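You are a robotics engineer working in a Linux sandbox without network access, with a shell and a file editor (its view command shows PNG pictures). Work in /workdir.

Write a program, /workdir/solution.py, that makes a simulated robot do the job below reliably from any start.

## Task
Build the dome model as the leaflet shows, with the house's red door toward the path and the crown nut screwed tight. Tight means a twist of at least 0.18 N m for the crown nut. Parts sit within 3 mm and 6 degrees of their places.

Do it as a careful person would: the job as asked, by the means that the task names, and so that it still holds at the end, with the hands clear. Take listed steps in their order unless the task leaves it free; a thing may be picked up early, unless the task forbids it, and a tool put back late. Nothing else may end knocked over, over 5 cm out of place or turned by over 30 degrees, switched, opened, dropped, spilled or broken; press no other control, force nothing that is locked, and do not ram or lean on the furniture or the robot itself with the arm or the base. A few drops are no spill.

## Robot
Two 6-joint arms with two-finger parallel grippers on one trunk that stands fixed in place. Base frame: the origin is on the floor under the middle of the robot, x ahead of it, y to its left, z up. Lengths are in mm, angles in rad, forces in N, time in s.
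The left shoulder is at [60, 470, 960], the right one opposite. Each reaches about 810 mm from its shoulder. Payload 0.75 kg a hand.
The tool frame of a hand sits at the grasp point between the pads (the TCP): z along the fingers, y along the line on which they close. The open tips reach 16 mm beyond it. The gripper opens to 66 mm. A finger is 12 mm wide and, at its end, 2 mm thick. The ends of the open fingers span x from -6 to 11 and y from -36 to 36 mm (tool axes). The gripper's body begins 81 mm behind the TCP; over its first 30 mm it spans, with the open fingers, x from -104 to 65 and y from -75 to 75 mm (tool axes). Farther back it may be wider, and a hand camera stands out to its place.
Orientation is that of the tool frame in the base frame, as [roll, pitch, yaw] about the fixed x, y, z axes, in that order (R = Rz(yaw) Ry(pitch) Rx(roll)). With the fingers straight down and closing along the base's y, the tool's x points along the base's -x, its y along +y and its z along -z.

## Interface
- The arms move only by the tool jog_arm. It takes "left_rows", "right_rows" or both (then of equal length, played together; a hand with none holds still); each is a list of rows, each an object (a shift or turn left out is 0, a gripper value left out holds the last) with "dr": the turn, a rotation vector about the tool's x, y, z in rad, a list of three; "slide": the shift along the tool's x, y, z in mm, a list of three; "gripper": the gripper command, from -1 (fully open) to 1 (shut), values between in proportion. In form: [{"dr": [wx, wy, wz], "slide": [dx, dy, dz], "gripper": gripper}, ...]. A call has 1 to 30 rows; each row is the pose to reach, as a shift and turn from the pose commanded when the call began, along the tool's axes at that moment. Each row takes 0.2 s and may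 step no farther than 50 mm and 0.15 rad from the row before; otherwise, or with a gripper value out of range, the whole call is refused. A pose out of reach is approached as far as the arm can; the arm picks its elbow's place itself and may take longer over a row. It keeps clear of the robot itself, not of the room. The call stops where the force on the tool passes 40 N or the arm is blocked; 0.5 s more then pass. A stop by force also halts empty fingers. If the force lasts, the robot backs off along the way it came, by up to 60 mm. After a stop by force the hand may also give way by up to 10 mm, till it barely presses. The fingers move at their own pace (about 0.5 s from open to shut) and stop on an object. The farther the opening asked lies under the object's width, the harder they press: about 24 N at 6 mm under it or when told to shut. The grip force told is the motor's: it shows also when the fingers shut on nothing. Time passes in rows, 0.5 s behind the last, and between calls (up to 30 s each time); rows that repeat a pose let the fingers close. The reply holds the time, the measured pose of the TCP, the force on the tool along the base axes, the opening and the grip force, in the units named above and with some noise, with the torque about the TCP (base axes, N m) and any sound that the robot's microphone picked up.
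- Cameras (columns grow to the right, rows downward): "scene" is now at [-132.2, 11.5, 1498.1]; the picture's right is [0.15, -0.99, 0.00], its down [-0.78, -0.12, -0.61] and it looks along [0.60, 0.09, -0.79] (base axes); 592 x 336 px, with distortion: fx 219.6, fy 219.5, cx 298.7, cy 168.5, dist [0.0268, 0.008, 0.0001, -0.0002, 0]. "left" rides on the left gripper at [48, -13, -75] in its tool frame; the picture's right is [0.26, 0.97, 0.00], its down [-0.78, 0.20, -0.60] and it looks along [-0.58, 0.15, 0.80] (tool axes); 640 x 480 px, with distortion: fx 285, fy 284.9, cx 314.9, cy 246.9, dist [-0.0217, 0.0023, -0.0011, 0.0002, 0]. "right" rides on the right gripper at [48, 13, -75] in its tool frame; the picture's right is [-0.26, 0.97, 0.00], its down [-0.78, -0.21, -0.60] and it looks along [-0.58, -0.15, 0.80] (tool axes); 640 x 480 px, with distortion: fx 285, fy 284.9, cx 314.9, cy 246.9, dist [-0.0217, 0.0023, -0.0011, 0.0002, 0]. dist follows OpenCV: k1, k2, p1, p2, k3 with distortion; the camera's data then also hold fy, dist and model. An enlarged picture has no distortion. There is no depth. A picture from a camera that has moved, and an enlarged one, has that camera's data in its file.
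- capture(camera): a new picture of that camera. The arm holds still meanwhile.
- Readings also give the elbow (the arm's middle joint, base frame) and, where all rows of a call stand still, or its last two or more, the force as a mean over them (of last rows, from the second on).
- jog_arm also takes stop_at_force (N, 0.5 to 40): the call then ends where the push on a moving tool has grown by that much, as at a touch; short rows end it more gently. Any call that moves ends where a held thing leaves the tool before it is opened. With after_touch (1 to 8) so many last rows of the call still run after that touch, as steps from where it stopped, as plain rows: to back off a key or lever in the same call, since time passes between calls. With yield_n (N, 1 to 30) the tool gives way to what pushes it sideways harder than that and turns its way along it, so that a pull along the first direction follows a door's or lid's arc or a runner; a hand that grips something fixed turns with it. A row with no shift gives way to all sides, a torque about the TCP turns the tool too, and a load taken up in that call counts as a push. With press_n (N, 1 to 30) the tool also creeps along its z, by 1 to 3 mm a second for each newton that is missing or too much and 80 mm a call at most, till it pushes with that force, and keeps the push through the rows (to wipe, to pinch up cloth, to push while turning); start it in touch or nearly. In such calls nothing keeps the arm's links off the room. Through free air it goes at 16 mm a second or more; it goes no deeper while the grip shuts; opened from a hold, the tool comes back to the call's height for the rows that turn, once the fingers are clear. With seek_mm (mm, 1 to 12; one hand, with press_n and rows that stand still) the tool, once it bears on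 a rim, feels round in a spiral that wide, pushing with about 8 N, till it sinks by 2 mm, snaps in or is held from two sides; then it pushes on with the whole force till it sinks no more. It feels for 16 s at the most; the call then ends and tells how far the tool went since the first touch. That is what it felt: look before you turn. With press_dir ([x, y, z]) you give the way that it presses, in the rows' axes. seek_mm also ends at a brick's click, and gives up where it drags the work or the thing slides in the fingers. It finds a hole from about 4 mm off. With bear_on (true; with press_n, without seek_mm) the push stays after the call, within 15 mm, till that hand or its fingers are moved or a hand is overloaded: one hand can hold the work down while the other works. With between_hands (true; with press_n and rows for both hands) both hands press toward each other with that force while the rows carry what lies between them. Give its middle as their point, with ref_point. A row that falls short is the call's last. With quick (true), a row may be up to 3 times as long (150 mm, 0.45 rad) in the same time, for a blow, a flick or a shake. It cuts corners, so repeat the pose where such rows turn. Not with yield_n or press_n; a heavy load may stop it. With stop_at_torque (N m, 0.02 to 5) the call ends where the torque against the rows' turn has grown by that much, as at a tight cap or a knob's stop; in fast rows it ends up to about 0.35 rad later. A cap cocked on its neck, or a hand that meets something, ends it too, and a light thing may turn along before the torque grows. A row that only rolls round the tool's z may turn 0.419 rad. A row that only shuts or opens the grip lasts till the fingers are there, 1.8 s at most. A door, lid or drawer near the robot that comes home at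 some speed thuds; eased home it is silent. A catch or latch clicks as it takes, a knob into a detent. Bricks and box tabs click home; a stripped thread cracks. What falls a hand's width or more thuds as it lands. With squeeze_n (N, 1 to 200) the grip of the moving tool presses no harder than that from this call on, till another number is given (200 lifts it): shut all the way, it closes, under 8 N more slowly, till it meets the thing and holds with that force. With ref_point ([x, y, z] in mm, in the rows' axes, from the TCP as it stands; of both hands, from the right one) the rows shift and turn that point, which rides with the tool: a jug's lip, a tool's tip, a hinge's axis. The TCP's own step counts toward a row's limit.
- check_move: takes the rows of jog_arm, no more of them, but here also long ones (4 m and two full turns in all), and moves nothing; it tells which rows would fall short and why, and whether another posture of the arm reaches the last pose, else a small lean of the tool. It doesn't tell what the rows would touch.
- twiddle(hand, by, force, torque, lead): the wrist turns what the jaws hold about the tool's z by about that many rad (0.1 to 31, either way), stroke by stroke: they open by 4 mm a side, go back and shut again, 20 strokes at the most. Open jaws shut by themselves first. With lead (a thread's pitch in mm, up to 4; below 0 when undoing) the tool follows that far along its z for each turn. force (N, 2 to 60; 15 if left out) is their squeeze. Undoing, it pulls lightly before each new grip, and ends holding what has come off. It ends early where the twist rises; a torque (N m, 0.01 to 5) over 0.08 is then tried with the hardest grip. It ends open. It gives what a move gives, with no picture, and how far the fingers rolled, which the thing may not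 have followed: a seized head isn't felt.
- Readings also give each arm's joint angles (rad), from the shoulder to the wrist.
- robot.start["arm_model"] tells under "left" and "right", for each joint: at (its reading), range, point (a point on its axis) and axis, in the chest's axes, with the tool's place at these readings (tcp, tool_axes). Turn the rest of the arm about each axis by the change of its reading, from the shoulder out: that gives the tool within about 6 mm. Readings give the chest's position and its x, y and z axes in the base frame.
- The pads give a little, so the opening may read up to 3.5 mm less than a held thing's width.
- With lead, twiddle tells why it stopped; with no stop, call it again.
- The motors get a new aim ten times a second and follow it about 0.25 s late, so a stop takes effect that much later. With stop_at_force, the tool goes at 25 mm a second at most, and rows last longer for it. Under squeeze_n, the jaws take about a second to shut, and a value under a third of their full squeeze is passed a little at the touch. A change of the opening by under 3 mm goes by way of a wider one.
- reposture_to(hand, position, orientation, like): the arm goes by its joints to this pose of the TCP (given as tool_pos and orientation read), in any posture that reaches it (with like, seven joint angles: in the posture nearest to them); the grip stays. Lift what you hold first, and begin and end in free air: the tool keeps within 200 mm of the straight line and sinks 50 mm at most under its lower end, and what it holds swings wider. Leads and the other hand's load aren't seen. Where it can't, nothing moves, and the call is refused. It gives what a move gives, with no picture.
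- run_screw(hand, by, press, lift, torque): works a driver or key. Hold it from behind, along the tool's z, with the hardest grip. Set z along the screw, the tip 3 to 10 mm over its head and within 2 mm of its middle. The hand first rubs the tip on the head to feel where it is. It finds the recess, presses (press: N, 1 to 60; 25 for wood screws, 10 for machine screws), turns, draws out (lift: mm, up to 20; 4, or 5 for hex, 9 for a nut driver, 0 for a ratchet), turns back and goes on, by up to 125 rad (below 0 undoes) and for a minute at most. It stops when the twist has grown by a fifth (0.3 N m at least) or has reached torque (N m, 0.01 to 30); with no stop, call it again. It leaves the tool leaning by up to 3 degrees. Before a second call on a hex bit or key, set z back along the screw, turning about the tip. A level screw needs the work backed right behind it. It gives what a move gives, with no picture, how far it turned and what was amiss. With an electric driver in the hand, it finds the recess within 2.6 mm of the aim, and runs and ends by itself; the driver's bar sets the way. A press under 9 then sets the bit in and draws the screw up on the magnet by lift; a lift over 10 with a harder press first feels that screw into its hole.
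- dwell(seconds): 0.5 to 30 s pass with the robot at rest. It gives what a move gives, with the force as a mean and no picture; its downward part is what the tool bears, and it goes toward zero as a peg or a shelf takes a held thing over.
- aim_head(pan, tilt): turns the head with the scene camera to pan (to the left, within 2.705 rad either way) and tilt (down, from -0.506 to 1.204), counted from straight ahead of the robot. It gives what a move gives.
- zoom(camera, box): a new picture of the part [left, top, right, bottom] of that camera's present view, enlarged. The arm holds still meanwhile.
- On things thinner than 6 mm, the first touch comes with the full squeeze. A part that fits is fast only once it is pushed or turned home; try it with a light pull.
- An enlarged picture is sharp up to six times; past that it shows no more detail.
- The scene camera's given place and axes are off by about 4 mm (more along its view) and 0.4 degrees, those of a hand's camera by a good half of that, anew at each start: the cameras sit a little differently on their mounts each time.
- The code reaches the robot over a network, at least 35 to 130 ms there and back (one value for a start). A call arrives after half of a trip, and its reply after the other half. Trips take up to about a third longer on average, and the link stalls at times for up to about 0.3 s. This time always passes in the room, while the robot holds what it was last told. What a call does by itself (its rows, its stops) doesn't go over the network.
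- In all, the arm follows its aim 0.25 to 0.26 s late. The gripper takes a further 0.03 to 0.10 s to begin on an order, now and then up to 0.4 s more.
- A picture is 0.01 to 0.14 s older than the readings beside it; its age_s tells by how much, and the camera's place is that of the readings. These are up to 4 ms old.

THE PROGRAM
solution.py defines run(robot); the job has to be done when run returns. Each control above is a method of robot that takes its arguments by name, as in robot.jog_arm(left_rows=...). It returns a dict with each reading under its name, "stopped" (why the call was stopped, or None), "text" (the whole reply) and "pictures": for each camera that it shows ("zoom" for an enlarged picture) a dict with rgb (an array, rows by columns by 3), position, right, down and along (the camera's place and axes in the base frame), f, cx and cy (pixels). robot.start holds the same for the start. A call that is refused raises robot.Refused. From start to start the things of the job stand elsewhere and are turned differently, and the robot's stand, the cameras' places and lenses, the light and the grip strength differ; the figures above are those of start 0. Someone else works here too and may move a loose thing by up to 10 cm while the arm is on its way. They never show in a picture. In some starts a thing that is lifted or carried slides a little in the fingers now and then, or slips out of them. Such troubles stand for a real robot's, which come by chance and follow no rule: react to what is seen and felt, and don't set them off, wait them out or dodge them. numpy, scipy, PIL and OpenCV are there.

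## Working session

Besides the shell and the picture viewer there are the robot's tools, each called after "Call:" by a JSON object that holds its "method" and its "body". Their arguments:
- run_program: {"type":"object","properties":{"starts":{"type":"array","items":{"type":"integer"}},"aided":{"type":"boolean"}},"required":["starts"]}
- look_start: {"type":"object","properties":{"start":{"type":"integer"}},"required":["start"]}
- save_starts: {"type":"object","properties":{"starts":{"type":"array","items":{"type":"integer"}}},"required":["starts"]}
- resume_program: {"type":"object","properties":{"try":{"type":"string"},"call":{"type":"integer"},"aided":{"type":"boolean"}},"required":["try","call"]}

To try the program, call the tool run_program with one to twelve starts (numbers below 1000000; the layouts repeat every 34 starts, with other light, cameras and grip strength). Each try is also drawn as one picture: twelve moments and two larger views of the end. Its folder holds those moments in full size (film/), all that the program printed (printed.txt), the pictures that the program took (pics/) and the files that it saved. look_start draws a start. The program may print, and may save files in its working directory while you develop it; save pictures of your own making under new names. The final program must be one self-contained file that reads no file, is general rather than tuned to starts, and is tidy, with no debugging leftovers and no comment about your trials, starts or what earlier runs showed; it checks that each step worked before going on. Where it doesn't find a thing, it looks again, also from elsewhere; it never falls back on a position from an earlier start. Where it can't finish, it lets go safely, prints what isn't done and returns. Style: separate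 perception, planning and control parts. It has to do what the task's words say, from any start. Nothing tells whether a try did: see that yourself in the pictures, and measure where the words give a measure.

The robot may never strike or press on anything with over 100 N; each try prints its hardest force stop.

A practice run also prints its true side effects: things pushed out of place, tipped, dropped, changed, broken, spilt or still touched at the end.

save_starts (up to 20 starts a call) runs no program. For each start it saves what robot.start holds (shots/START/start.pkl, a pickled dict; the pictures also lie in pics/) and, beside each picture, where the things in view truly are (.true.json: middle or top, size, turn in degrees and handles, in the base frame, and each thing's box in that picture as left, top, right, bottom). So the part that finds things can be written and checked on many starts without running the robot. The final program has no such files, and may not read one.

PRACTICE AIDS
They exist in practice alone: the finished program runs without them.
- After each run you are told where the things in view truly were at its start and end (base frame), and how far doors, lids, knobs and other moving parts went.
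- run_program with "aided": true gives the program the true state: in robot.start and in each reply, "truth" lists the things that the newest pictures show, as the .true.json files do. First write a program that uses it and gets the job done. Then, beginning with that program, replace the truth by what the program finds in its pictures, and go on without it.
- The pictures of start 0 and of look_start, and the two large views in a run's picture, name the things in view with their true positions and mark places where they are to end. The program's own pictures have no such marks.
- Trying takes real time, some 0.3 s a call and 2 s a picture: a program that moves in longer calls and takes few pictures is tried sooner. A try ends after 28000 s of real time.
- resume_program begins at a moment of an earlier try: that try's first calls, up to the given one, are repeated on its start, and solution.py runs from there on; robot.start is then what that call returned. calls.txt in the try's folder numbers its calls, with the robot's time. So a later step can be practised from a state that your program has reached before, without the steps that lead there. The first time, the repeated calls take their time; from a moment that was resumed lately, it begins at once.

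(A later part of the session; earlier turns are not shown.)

```bash
cd /workdir; ls -la . src dev runs; wc -l src/* dev/*.py
```

```text
.:
total 44
drwxr-xr-x  8 agent agent 4096 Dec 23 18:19 .
drwxr-xr-x 22 root  root  4096 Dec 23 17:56 ..
drwxr-xr-x  2 agent agent 4096 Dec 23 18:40 dev
drwxr-xr-x  2 agent agent 4096 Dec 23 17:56 pics
drwxr-xr-x 11 agent agent 4096 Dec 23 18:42 runs
drwxr-xr-x 22 agent agent 4096 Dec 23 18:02 shots
-rw-r--r--  1 agent agent 6156 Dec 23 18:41 solution.py
drwxr-xr-x  2 agent agent 4096 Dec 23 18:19 src
drwxr-xr-x  3 agent agent 4096 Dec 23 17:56 start0

dev:
total 84
drwxr-xr-x 2 agent agent  4096 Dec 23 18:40 .
drwxr-xr-x 8 agent agent  4096 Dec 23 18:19 ..
-rw-r--r-- 1 agent agent 21701 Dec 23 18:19 base_fit.pkl
-rw-r--r-- 1 agent agent  2393 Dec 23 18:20 errmodel.py
-rw-r--r-- 1 agent agent  5013 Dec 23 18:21 ex_base.py
-rw-r--r-- 1 agent agent  1040 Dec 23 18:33 fine.py
-rw-r--r-- 1 agent agent   996 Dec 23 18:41 fine2.py
-rw-r--r-- 1 agent agent  1687 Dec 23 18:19 fit_base.py
-rw-r--r-- 1 agent agent   927 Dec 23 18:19 fit_base2.py
-rw-r--r-- 1 agent agent  3387 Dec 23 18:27 fit_parts.py
-rw-r--r-- 1 agent agent  3012 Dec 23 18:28 fit_parts2.py
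-rw-r--r-- 1 agent agent   772 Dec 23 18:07 kin0.py
-rw-r--r-- 1 agent agent  4193 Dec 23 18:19 lib.py
-rwxr-xr-x 1 agent agent   642 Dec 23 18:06 mont.py

runs:
total 44
drwxr-xr-x 11 agent agent 4096 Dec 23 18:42 .
drwxr-xr-x  8 agent agent 4096 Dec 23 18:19 ..
drwxr-xr-x  3 agent agent 4096 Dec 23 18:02 002_start1
drwxr-xr-x  4 agent agent 4096 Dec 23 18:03 003_start0
drwxr-xr-x  4 agent agent 4096 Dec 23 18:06 004_start0
drwxr-xr-x  4 agent agent 4096 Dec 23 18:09 005_start0
drwxr-xr-x  4 agent agent 4096 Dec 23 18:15 006_start8
drwxr-xr-x  4 agent agent 4096 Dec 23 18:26 007_start8
drwxr-xr-x  4 agent agent 4096 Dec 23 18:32 008_start8
drwxr-xr-x  4 agent agent 4096 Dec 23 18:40 009_start8
drwxr-xr-x  4 agent agent 4096 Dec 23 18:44 010_start8

src:
total 28
drwxr-xr-x 2 agent agent  4096 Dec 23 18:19 .
drwxr-xr-x 8 agent agent  4096 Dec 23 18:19 ..
-rw-r--r-- 1 agent agent  2920 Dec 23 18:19 a_math.py
-rw-r--r-- 1 agent agent  3606 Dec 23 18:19 b_mesh.py
-rw-r--r-- 1 agent agent 10149 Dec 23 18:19 e_view.py
  116 src/a_math.py
   83 src/b_mesh.py
  207 src/e_view.py
   39 dev/errmodel.py
  102 dev/ex_base.py
   17 dev/fine.py
   22 dev/fine2.py
   23 dev/fit_base.py
   16 dev/fit_base2.py
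   46 dev/fit_parts.py
   45 dev/fit_parts2.py
   18 dev/kin0.py
   68 dev/lib.py
   13 dev/mont.py
  815 total
```

```bash
cd /workdir; cat src/a_math.py src/b_mesh.py src/e_view.py
```

```text
"""Builds the dome model: house, roof, trees, mast, ribs, hoop and crown nut.

The file has four parts: geometry (frames, shapes, the arm), perception (fitting
the shapes to pictures), planning (grasps and paths) and control (moves and the job).
Lengths are in mm, angles in rad, poses are 4 x 4 matrices in the robot's base frame.
"""
import itertools
import re

import cv2
import numpy as np
from scipy.spatial.transform import Rotation

cv2.setNumThreads(1)

# =============================================================================
# Geometry: frames
# =============================================================================

DEG = np.pi / 180
UP = np.array([0.0, 0.0, 1.0])


def norm(v):
    return float(np.linalg.norm(v))


def unit(v):
    v = np.asarray(v, float)
    return v / (np.linalg.norm(v, axis=-1, keepdims=True) + 1e-12)


def wrap(angle, period=2 * np.pi):
    return (angle + period / 2) % period - period / 2


def skew(v):
    return np.array([[0.0, -v[2], v[1]], [v[2], 0.0, -v[0]], [-v[1], v[0], 0.0]])


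def rot(w):
    """Rotation matrix of a rotation vector."""
    angle = norm(w)
    if angle < 1e-12:
        return np.eye(3)
    k = skew(np.asarray(w, float) / angle)
    return np.eye(3) + np.sin(angle) * k + (1 - np.cos(angle)) * (k @ k)


def rotvec(R):
    """Rotation vector of a rotation matrix."""
    w = 0.5 * np.array([R[2, 1] - R[1, 2], R[0, 2] - R[2, 0], R[1, 0] - R[0, 1]])
    sine, cosine = norm(w), 0.5 * (R[0, 0] + R[1, 1] + R[2, 2] - 1)
    if cosine < -0.99:
        return Rotation.from_matrix(R[:3, :3]).as_rotvec()
    return w if sine < 1e-9 else w * np.arctan2(sine, cosine) / sine


def rot_y(a):
    c, s = np.cos(a), np.sin(a)
    return np.array([[c, 0.0, s], [0.0, 1.0, 0.0], [-s, 0.0, c]])


def rot_z(a):
    c, s = np.cos(a), np.sin(a)
    return np.array([[c, -s, 0.0], [s, c, 0.0], [0.0, 0.0, 1.0]])


def pose(p=(0, 0, 0), R=None):
    T = np.eye(4)
    T[:3, 3] = p
    if R is not None:
        T[:3, :3] = R
    return T


def inv(T):
    return pose(-T[:3, :3].T @ T[:3, 3], T[:3, :3].T)


def apply(T, points):
    return np.asarray(points, float) @ T[:3, :3].T + T[:3, 3]


def from_twist(d):
    """Pose of a shift d[:3] and a turn d[3:]."""
    return pose(d[:3], rot(d[3:]))


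def to_twist(T):
    return np.concatenate([T[:3, 3], rotvec(T)])


def shifted(T, shift):
    """The pose T, moved along the base axes."""
    return pose(T[:3, 3] + shift, T[:3, :3])


def yaw_of(T):
    return np.arctan2(T[1, 0] - T[0, 1], T[0, 0] + T[1, 1])


def lean_of(T):
    """Angle between the z axis of T and the vertical."""
    return np.arccos(np.clip(T[2, 2], -1, 1))


def heading(angle):
    return np.array([np.cos(angle), np.sin(angle), 0.0])


def turn_between(a, b):
    """The shortest rotation that takes direction a to direction b."""
    axis = np.cross(a, b)
    return rot(unit(axis) * np.arctan2(norm(axis), np.dot(a, b)))


# =============================================================================
# Geometry: shapes
# =============================================================================

# Rough colour of each material where it faces up, with the table as grey (150, 150, 150).
COLOURS = {
    "table": (150, 150, 150), "turf": (88, 112, 66), "wood": (215, 165, 105),
    "orange": (225, 122, 58), "bark": (98, 74, 58), "steel": (142, 142, 142),
    "sand": (225, 205, 155), "leaf": (72, 145, 68), "yellow": (225, 180, 60),
    "red": (190, 45, 40), "glass": (70, 95, 120), "tile": (135, 82, 58),
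    "pink": (230, 95, 135), "brass": (210, 155, 50), "plate": (62, 62, 64),
    "hole": (25, 22, 20), "robot": (38, 38, 38),
}
MATERIALS = list(COLOURS)
PALETTE = np.array([COLOURS[m] for m in MATERIALS], float)


class Mesh:
    """Convex flat faces, counter-clockwise from outside, each of one material."""

    def __init__(self):
        self.points, self.faces, self.materials = [], [], []

    def loft(self, rings, material, bottom=False, top=False):
        """Joins rings of points by quads; material is a name, or one name for each band."""
        start, n = len(self.points), len(rings[0])
        names = [material] * (len(rings) - 1) if isinstance(material, str) else material
        for ring in rings:
            self.points.extend(np.asarray(ring, float))
        for i, name in enumerate(names):
            a, b = start + i * n, start + (i + 1) * n
            for j in range(n):
                k = (j + 1) % n
                self.add_face([a + j, a + k, b + k, b + j], name)
        if bottom:
            self.add_face(range(start + n - 1, start - 1, -1), names[0])
        if top:
            last = start + (len(rings) - 1) * n
            self.add_face(range(last, last + n), top if isinstance(top, str) else names[-1])
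        return self

    def patch(self, corners, material):
        start = len(self.points)
        self.points.extend(np.asarray(corners, float))
        self.add_face(range(start, start + len(corners)), material)
        return self

    def add_face(self, corners, material):
        self.faces.append(np.array(list(corners)))
        self.materials.append(MATERIALS.index(material))

    def done(self):
        """Works out the normals and the edges."""
        self.points, self.materials = np.array(self.points), np.array(self.materials)
        self.normals = unit([np.cross(self.points[f], self.points[np.roll(f, -1)]).sum(0) for f in self.faces])
        self.centres = np.array([self.points[f].mean(0) for f in self.faces])
        owners = {}
        for i, face in enumerate(self.faces):
            for a, b in zip(face, np.roll(face, -1)):
                owners.setdefault((min(a, b), max(a, b)), []).append(i)
        self.edges = np.array(list(owners))
        self.edge_faces = np.array([(f[0], f[-1]) for f in owners.values()])
        f, g = self.edge_faces.T
        self.sharp = ((f == g) | (self.materials[f] != self.materials[g])
                      | ((self.normals[f] * self.normals[g]).sum(1) < np.cos(32 * DEG)))
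        return self


def circle(radius, z, n=24, at=(0, 0), phase=0.0):
    a = phase + np.arange(n) * 2 * np.pi / n
    return np.c_[at[0] + radius * np.cos(a), at[1] + radius * np.sin(a), np.full(n, z)]


def hexagon(across_flats, z, at=(0, 0)):
    """A hexagon with corners on the x axis."""
    return circle(across_flats / np.sqrt(3), z, 6, at)


def rectangle(length, width, z, at=(0, 0)):
    x, y = length / 2, width / 2
    return np.array([[x, -y, z], [x, y, z], [-x, y, z], [-x, -y, z]]) + [at[0], at[1], 0]


# =============================================================================
# Perception: pictures, drawing shapes into them and finding their edges
# =============================================================================

NEAR = 12.0


class Picture:
    """A picture without distortion, with the camera's pose as the robot tells it."""

    def __init__(self, data):
        rgb = np.ascontiguousarray(data["rgb"], np.uint8)
        self.f, self.centre = float(data["f"]), np.array([data["cx"], data["cy"]], float)
        self.size = np.array(rgb.shape[1::-1])
        if "dist" in data:
            given = np.array([[self.f, 0, data["cx"]], [0, data.get("fy", self.f), data["cy"]], [0, 0, 1.0]])
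            ideal = given.copy()
            ideal[1, 1] = self.f
            maps = cv2.initUndistortRectifyMap(given, np.array(data["dist"], float), None, ideal,
                                               tuple(self.size), cv2.CV_32FC1)
            rgb = cv2.remap(rgb, *maps, cv2.INTER_CUBIC, borderMode=cv2.BORDER_REPLICATE)
        self.rgb = rgb
        self.smooth = cv2.GaussianBlur(rgb.astype(np.float32), (0, 0), 0.7)
        u, _, vt = np.linalg.svd(np.array([data["right"], data["down"], data["along"]], float).T)
        self.told = pose(data["position"], u @ vt)
        self.gain = np.ones(3)

    def project(self, points):
        """Pixels of points that are given in the camera's frame."""
        return self.f * points[..., :2] / np.maximum(points[..., 2:], 1e-3) + self.centre

    def rays(self, pixels):
        xy = (np.asarray(pixels, float) - self.centre) / self.f
        return np.concatenate([xy, np.ones(xy.shape[:-1] + (1,))], -1)

    def colours(self, pixels):
        """White-balanced colours at a two-dimensional array of pixels."""
        pixels = pixels.astype(np.float32)
        return cv2.remap(self.smooth, pixels[..., 0], pixels[..., 1], cv2.INTER_LINEAR,
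                         borderMode=cv2.BORDER_REPLICATE) * self.gain

    def inside(self, pixels, margin=0):
        return np.all((pixels >= margin) & (pixels <= self.size - 1 - margin), axis=-1)


def clip_near(corners):
    """The part of a polygon that lies before the camera."""
    kept = []
    for a, b in zip(corners, np.roll(corners, -1, 0)):
        if a[2] >= NEAR:
            kept.append(a)
        if (a[2] >= NEAR) != (b[2] >= NEAR):
            kept.append(a + (b - a) * (NEAR - a[2]) / (b[2] - a[2]))
    return np.array(kept)


class Drawing:
    """What a picture should show: nearness (1 / depth), item, material and colour of each pixel."""

    def __init__(self, picture, camera, items):
        self.picture = picture
        w, h = picture.size
        self.nearness = np.zeros((h, w), np.float32)
        self.face = np.zeros((h, w), np.int32)
        self.u = ((np.arange(w) - picture.centre[0]) / picture.f).astype(np.float32)
        self.v = ((np.arange(h) - picture.centre[1]) / picture.f).astype(np.float32)[:, None]
        item, material, rise = [[-1]], [[0]], [[1.0]]
        first = 1
        for i, (mesh, T) in enumerate(items):
            self.draw(mesh, inv(camera) @ T, first)
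            first += len(mesh.faces)
            item.append(np.full(len(mesh.faces), i))
            material.append(mesh.materials)
            rise.append(mesh.normals @ T[2, :3])
        self.item, self.material, self.rise = map(np.concatenate, (item, material, rise))
        self.colour = PALETTE[self.material] * (0.58 + np.where(self.rise > 0, 0.42, 0.15) * self.rise)[:, None]

    def draw(self, mesh, T, first):
        picture = self.picture
        points = apply(T, mesh.points)
        if points[:, 2].max() < NEAR:
            return
        pixels = picture.project(points)
        normals = mesh.normals @ T[:3, :3].T
        offsets = (normals * apply(T, mesh.centres)).sum(1)
        behind = points[:, 2] < NEAR
        clipped = behind.any()
        w, h = picture.size
        for i in np.flatnonzero(offsets < -1e-3):
            face = mesh.faces[i]
            corners = pixels[face]
            if clipped and behind[face].any():
                if behind[face].all():
                    continue
                corners = picture.project(clip_near(points[face]))
            (x0, y0), (x1, y1) = corners.min(0), corners.max(0)
            x0, y0, x1, y1 = max(int(x0), 0), max(int(y0), 0), min(int(x1) + 2, w), min(int(y1) + 2, h)
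            if x0 >= x1 or y0 >= y1:
                continue
            mask = np.zeros((y1 - y0, x1 - x0), np.uint8)
            cv2.fillConvexPoly(mask, np.round((corners - (x0, y0)) * 8).astype(np.int32), 1, cv2.LINE_8, 3)
            a, b, c = (normals[i] / offsets[i]).astype(np.float32)
            nearness = np.minimum(a * self.u[x0:x1] + (b * self.v[y0:y1] + c),
                                  np.float32(1 / max(points[face, 2].min(), NEAR)))
            window = self.nearness[y0:y1, x0:x1]
            shown = mask.view(bool) & (nearness > window)
            window[shown] = nearness[shown]
            self.face[y0:y1, x0:x1][shown] = first + i

    def index(self, pixels):
        pixels = np.clip(np.round(pixels).astype(int), 0, self.picture.size - 1)
        return pixels[..., 1], pixels[..., 0]


class Edges:
    """Points on the edges of one mesh that a picture should show, with the colours on both sides."""

    def __init__(self, drawing, mesh, T, spacing=5.0, most=500):
        picture = self.picture = drawing.picture
        points = apply(T, mesh.points)
        front = ((mesh.normals @ T[:3, :3].T) * apply(T, mesh.centres)).sum(1) < 0
        f, g = front[mesh.edge_faces.T]
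        ends = mesh.edges[((f != g) | (mesh.sharp & f)) & (points[mesh.edges, 2].min(1) > NEAR)]
        a, b = picture.project(points[ends[:, 0]]), picture.project(points[ends[:, 1]])
        length = np.minimum(np.linalg.norm(b - a, axis=1), 1500) + 1e-6
        along = np.concatenate([[0], np.cumsum(length)])
        at = np.arange(spacing / 2, along[-1], spacing)
        which = np.searchsorted(along, at) - 1
        share = ((at - along[which]) / length[which])[:, None]
        where = points[ends[which, 0]] * (1 - share) + points[ends[which, 1]] * share
        normal = unit(b - a)[which][:, ::-1] * (1, -1)
        pixel = picture.project(where)
        left, right = (drawing.index(pixel + side * normal) for side in (-2.0, 2.0))
        nearest = np.maximum(drawing.nearness[left], drawing.nearness[right])
        farthest = np.minimum(drawing.nearness[left], drawing.nearness[right])
        depth = where[:, 2]
        slack = 1.0 + 3.0 * depth / picture.f
        faces = np.c_[drawing.face[left], drawing.face[right]]
        keep = (picture.inside(pixel, 3) & (faces[:, 0] != faces[:, 1])
                & (nearest * (depth - 3 * slack) < 1) & (farthest * (depth - slack) < 1))
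        for side in (-7.0, -3.0, 3.0, 7.0):
            beside = drawing.index(pixel + side * normal)
            keep &= ~((drawing.material[drawing.face[beside]] == MATERIALS.index("robot"))
                      & (drawing.nearness[beside] * (depth - 3) > 1))
        colours = drawing.colour[faces]
        keep &= np.linalg.norm(colours[:, 1] - colours[:, 0], axis=1) > 14
        keep = np.flatnonzero(keep)
        if len(keep) > most:
            keep = keep[np.linspace(0, len(keep) - 1, most).astype(int)]
        self.ends, self.share = ends[which[keep]], share[keep]
        self.points = apply(inv(T), where[keep])
        self.pixel, self.normal, self.expected = pixel[keep], normal[keep], colours[keep]
        self.materials = drawing.material[faces[keep]]

    def __len__(self):
        return len(self.pixel)

    def strength(self, before, after):
        """How well a step between two colours matches the expected one, from 0 to 1."""
        step = stretch(after) - stretch(before)
        wanted = stretch(self.expected[:, 1]) - stretch(self.expected[:, 0])
        size = np.linalg.norm(wanted, axis=1)[:, None]
        along = np.einsum("nkc,nc->nk", step, unit(wanted))
        cosine = np.clip(along / (np.linalg.norm(step, axis=2) + 1e-6), 0, 1)
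        return np.tanh(np.maximum(along, 0) / (0.5 * size + 0.1)) * cosine ** 2

    def search(self, reach):
        """Looks across each edge; gives the places of its three best matches and their strengths."""
        offsets = np.arange(-reach - 2, reach + 3)
        colours = self.picture.colours(self.pixel[:, None] + offsets[:, None] * self.normal[:, None])
        wanted = self.expected[:, 1] - self.expected[:, 0]
        slope = np.einsum("nkc,nc->nk", colours[:, 2:] - colours[:, :-2], emphasis(wanted))
        strength = self.strength(colours[:, :-4], colours[:, 4:])
        low, mid, high = slope[:, :-2], slope[:, 1:-1], slope[:, 2:]
        strength = strength * ((mid >= low) & (mid > high) & (mid > 0))
        place = offsets[2:-2] + 0.5 * (high - low) / np.maximum(2 * mid - low - high, 1e-6)
        best = np.argsort(-strength, axis=1)[:, :3]
        return np.clip(np.take_along_axis(place, best, 1), -99, 99), np.take_along_axis(strength, best, 1)

    def jacobian(self, T):
        """Offsets along the normals with the mesh at T, and their change with a twist of the mesh."""
        points = apply(T, self.points)
        offset = ((self.picture.project(points) - self.pixel) * self.normal).sum(1)
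        z = points[:, 2:]
        pull = np.c_[self.normal, -(self.normal * points[:, :2] / z).sum(1)] * self.picture.f / z
        pull = pull @ T[:3, :3]
        return offset, np.c_[pull, np.cross(self.points, pull)]


def stretch(colours):
    """Colours on a scale where hue counts for more than brightness."""
    logs = np.log(colours + 25.0)
    return logs - 0.55 * logs.mean(-1, keepdims=True)


def emphasis(steps):
    return unit(steps - 0.6 * steps.mean(-1, keepdims=True))


def settle(offset, places, strengths, sigma):
    """Soft choice among the matches of each edge point: (gap to its match, weight)."""
    gaps = places - offset[:, None]
    weights = strengths ** 2 * np.exp(-0.5 * (gaps / sigma) ** 2)
    total = weights.sum(1)
    return (weights * gaps).sum(1) / (total + 1e-9), total / (total + 0.15)
```

```bash
cd /workdir; cat dev/lib.py dev/ex_base.py
```

```text
import sys, json, glob, pickle, os
for f in ('a_math','b_mesh','e_view'): exec(open(f'/workdir/src/{f}.py').read())
np.set_printoptions(precision=3, suppress=True, linewidth=170)
def load_pic(path):
    d=json.load(open(path[:-4]+'.json')); d['rgb']=cv2.imread(path)[:,:,::-1]; p=Picture(d); p.path=path; p.cam=p.told.copy(); return p
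def overlay(pic,cam,items,scale=2,crop=None,dots=True):
    dr=Drawing(pic,cam,items); im=cv2.resize(pic.rgb[:,:,::-1].copy(),None,fx=scale,fy=scale,interpolation=cv2.INTER_CUBIC)
    for m,T in items:
        e=Edges(dr,m,inv(cam)@T,spacing=3,most=5000)
        for p in e.pixel: cv2.circle(im,tuple(np.round(((p+0.5)*scale-0.5)*16).astype(int)),10,(255,255,0),-1,cv2.LINE_AA,4)
    if crop is not None: im=im[crop[1]*scale:crop[3]*scale,crop[0]*scale:crop[2]*scale]
    return im
def coarse(pic,cam,items,reach=60,step=3):
    dr=Drawing(pic,cam,items); g=np.arange(-reach,reach+1,step); S=np.stack(np.meshgrid(g,g),-1).reshape(-1,2); tot=0; px=[]
    for m,T in items:
        e=Edges(dr,m,inv(cam)@T,most=250)
        if len(e)==0: continue
        P=e.pixel[:,None]+S[None]; n=e.normal[:,None]*(step*0.6+1)
        tot=tot+e.strength(pic.colours(P-n),pic.colours(P+n)).sum(0); px.append(e.pixel)
    s=S[np.argmax(tot)]; c=np.concatenate(px).mean(0)
    return cam@pose(R=turn_between(unit(pic.rays(c+s)),unit(pic.rays(c))))
def bundle(pics,make,par,free,rounds=3,reach=10,camsig=(5,0.03),verbose=True,fixcam=False,sig=None,extra=None,share=None):
    """make(par)->list of (mesh,T); fits free params and camera poses. share: pic index -> index whose pose it shares"""
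    par=dict(par); par0=dict(par); nf=len(free); share=share or {}
    for rd in range(rounds):
        def items_of(p):
            it=make(p); return it
        items=items_of(par); W0=[apply(T,m.points) for m,T in items]
        dW=[]
        for k in free:
            p=dict(par); p[k]+=1e-3; dW.append([(apply(T,m.points)-w)/1e-3 for (m,T),w in zip(items_of(p),W0)])
        obs=[]
        for v,pic in enumerate(pics):
            pic.cam=pics[share.get(v,v)].cam
            dr=Drawing(pic,pic.cam,items+(extra(pic) if extra else []))
            for o,(m,T) in enumerate(items):
                rel=inv(pic.cam)@T; e=Edges(dr,m,rel,spacing=4,most=1500)
                if len(e)==0: continue
                off,J=e.jacobian(rel); pw=J[:,:3]@T[:3,:3].T
                Jp=np.stack([((d[o][e.ends[:,0]]*(1-e.share)+d[o][e.ends[:,1]]*e.share)*pw).sum(1) for d in dW],1) if nf else np.zeros((len(e),0))
                pc=apply(rel,e.points); pl=pw@pic.cam[:3,:3]
                obs.append((share.get(v,v),Jp,-np.c_[pl,np.cross(pc,pl)],*e.search(reach)))
        N=nf+6*len(pics); x=np.zeros(N)
        pri=np.r_[[1/(sig or {}).get(k,5.0)**2 for k in free],np.tile(np.repeat(1/np.array(camsig)**2,3),len(pics))]
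        if fixcam: pri[nf:]=1e12
        x0=np.r_[[par0[k]-par[k] for k in free],np.zeros(6*len(pics))]
        for s in np.r_[np.geomspace(reach*0.6,0.8,8),0.8,0.8]:
            H=np.diag(pri); b=pri*(x0-x); rs=[];ws=[]
            for v,Jp,Jc,pl,st in obs:
                idx=np.r_[np.arange(nf),nf+6*v+np.arange(6)]; J=np.c_[Jp,Jc]
                r,w=settle(J@x[idx],pl,st,s); rs.append(r); ws.append(w); w=w/max(s,1)**2
                H[np.ix_(idx,idx)]+=J.T@(J*w[:,None]); b[idx]+=J.T@(w*r)
            x+=np.linalg.solve(H,b)
        for i,k in enumerate(free): par[k]+=x[i]
        for v,pic in enumerate(pics):
            if v not in share: pic.cam=pic.cam@from_twist(x[nf+6*v:nf+6*v+6])
        for v in share: pics[v].cam=pics[share[v]].cam
        r=np.concatenate(rs);w=np.concatenate(ws)
        if verbose: print('round',rd,'n',len(r),'w',w.mean().round(3),'rms',np.sqrt((w*r*r).sum()/w.sum()).round(3))
        reach=max(4,reach*2//3)
    C=np.linalg.inv(H)
    if verbose: print(', '.join(f'{k}={par[k]:.2f}({np.sqrt(C[i,i]):.2f})' for i,k in enumerate(free)))
    return par
def tile(ims,cols):
    h=max(i.shape[0] for i in ims); w=max(i.shape[1] for i in ims); rows=(len(ims)+cols-1)//cols
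    M=np.zeros((rows*h,cols*w,3),np.uint8)
    for k,i in enumerate(ims): M[k//cols*h:k//cols*h+i.shape[0],k%cols*w:k%cols*w+i.shape[1]]=i
    return M
import numpy as np, pickle, time, os
from scipy.spatial.transform import Rotation as Rot
np.set_printoptions(precision=3, suppress=True, linewidth=160)
def rv(v): return Rot.from_rotvec(v).as_matrix()
def logr(R): return Rot.from_matrix(R).as_rotvec()
def unit(v): v=np.asarray(v,float); return v/np.linalg.norm(v)
def tool_R(az, tilt, roll=0.0):
    """fingers lean by tilt from straight down toward azimuth az; camera on the near/upper side"""
    R0=np.diag([-1.,1.,-1.])
    return rv([0,0,az])@rv([0,-tilt,0])@R0@rv([0,0,roll])
class Ex:
    def __init__(s, robot):
        s.r=robot; s.last=dict(robot.start); s.log=[]
        s.cmd={}
        for h in('left','right'):
            p,R=s.pose(h); s.cmd[h]=(p,np.diag([-1.,1.,-1.]))
    def pose(s,h):
        return np.array(s.last[h+'_tool_pos']), Rot.from_euler('xyz',s.last[h+'_orientation']).as_matrix()
    def call(s,name,**k):
        t=time.time()
        r=getattr(s.r,name)(**k)
        s.last.update({a:b for a,b in r.items()})
        s.log.append((name,k,{a:b for a,b in r.items() if a!='pictures'},list(r.get('pictures',{}).keys()),time.time()-t))
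        return r
    def goto(s,h,p,R,grip=None,step=40,astep=0.12,**kw):
        p=np.asarray(p,float)
        while True:
            p0,R0=s.cmd[h]
            d=R0.T@(p-p0); w=logr(R0.T@R)
            n=max(1,int(np.ceil(max(np.linalg.norm(d)/step,np.linalg.norm(w)/astep))))
            m=min(n,30)
            rows=[dict(slide=list(d*(i+1)/n),dr=list(w*(i+1)/n)) for i in range(m)]
            if grip is not None:
                for x in rows: x['gripper']=grip
            r=s.call('jog_arm',**{h+'_rows':rows},**kw)
            s.cmd[h]=(p0+R0@d*m/n, R0@rv(w*m/n))
            if m==n or r['stopped']: return r
    def save(s): pickle.dump(s.log,open('log.pkl','wb'))
# ---- kinematics
QLO=np.array([-3.0,-1.815,0.55,-3.054,-1.83,-3.054]);QHI=np.array([3.0,1.18,3.0,3.0,2.1,2.9])
def Rz(a): c,s=np.cos(a),np.sin(a); return np.array([[c,-s,0],[s,c,0],[0,0,1.]])
def Ry(a): c,s=np.cos(a),np.sin(a); return np.array([[c,0,s],[0,1,0],[-s,0,c]])
SH={'left':np.array([60,470,960.]),'right':np.array([60,-470,960.])}
def q_of(r,h):
    q=np.delete(np.array(r[h+'_joint angles']),2)
    return q*np.array([-1,1,1,-1,1,-1]) if h=='left' else q
def fk(h,q):
    R=Rz(q[0])@Ry(q[1]); p=SH[h]+R@[59.55,0,300]
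    R=R@Ry(q[2]); p=p+R@[0,0,300]
    R=R@Rz(q[3])@Ry(q[4])@Rz(q[5])
    return p+R@[0,0,199.7],R
def ik(h,p,R):
    w=p-R[:,2]*199.7-SH[h]; L=np.hypot(59.55,300); b=np.arctan2(59.55,300)
    r=np.hypot(w[0],w[1]); d=np.linalg.norm(w)
    c=(d*d-L*L-300**2)/(2*L*300)
    if abs(c)>1: return None
    e=np.arccos(c); q0=np.arctan2(w[1],w[0])
    q1=np.arctan2(r,w[2])-np.arctan2(300*np.sin(e),L+300*np.cos(e))-b; q2=e+b
    M=(Rz(q0)@Ry(q1+q2)).T@R
    q=np.array([q0,q1,q2,np.arctan2(M[1,2],M[0,2]),np.arccos(M[2,2]),np.arctan2(M[2,1],-M[2,0])])
    return q if np.all(q>QLO)&np.all(q<QHI) else None
CAM={'right':(np.array([48,13,-75.]),np.array([[-0.26,0.97,0],[-0.78,-0.21,-0.6],[-0.58,-0.15,0.8]]).T),
     'left':(np.array([48,-13,-75.]),np.array([[0.26,0.97,0],[-0.78,0.2,-0.6],[-0.58,0.15,0.8]]).T)}
def proj(c,p):
    d=np.asarray(p,float)-c['position']; z=d@c['along']
    return np.array([c['cx']+c['f']*(d@c['right'])/z, c['cy']+c['f']*(d@c['down'])/z]),z
def look_pose(h,C,T,zmin,qnear,px=(0,-0.42)):
    """tool pose with camera at C and T at normalised pixel px"""
    t,Rc=CAM[h]; v=unit(Rc@[px[0],px[1],1]); u=unit(np.asarray(T,float)-C)
    ax=np.cross(v,u); R0=rv(unit(ax)*np.arctan2(np.linalg.norm(ax),v@u)); best=None
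    for a in np.arange(0,6.28,0.1):
        R=rv(u*a)@R0; p=C-R@t; q=ik(h,p,R)
        if q is None or q[4]<0.25 or abs(q[3])>1.9: continue
        low=min((p+R@x)[2] for x in ([0,35,16],[0,-35,16],[-104,20,-110],[-104,-20,-110],[65,0,-80],[0,75,-90],[0,-75,-90],[0,0,-200]))
        if low<zmin: continue
        cost=np.abs(q-qnear).max()+0.5*q[1]
        if best is None or cost<best[0]: best=(cost,q)
    return None if best is None else best[1]
def gotoq(s,h,q1,grip=None):
    p0,R0=s.cmd[h]; q0=ik(h,p0,R0)
    n=2
    while True:
        P=[fk(h,q0+(q1-q0)*i/n) for i in range(n+1)]
        if all(np.linalg.norm(a[0]-b[0])<40 and np.linalg.norm(logr(a[1].T@b[1]))<0.13 for a,b in zip(P,P[1:])): break
        n+=1
    P=P[1:]+[P[-1]]
    while P:
        p0,R0=s.cmd[h]; m=0; rows=[]
        for p,R in P[:30]:
            w=logr(R0.T@R)
            if np.linalg.norm(w)>2.4: break
            rows.append(dict(slide=list(R0.T@(p-p0)),dr=list(w))); m+=1
            if grip is not None: rows[-1]['gripper']=grip
        r=s.call('jog_arm',**{h+'_rows':rows}); s.cmd[h]=P[m-1]; P=P[m:]
        if r['stopped']: print('STOP',r['stopped']); return r
    return r
Ex.gotoq=gotoq
def zoom_at(s,cam,c,p,half):
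    u,z=proj(c,p); a=max(half*c['f']/z,c['rgb'].shape[0]/12); H,W=c['rgb'].shape[:2]; b=a*W/H
    u=np.clip(u,[b,a],[W-b,H-a])
    return s.call('zoom',camera=cam,box=[int(u[0]-b),int(u[1]-a),int(u[0]+b),int(u[1]+a)])
Ex.zoom_at=zoom_at
```

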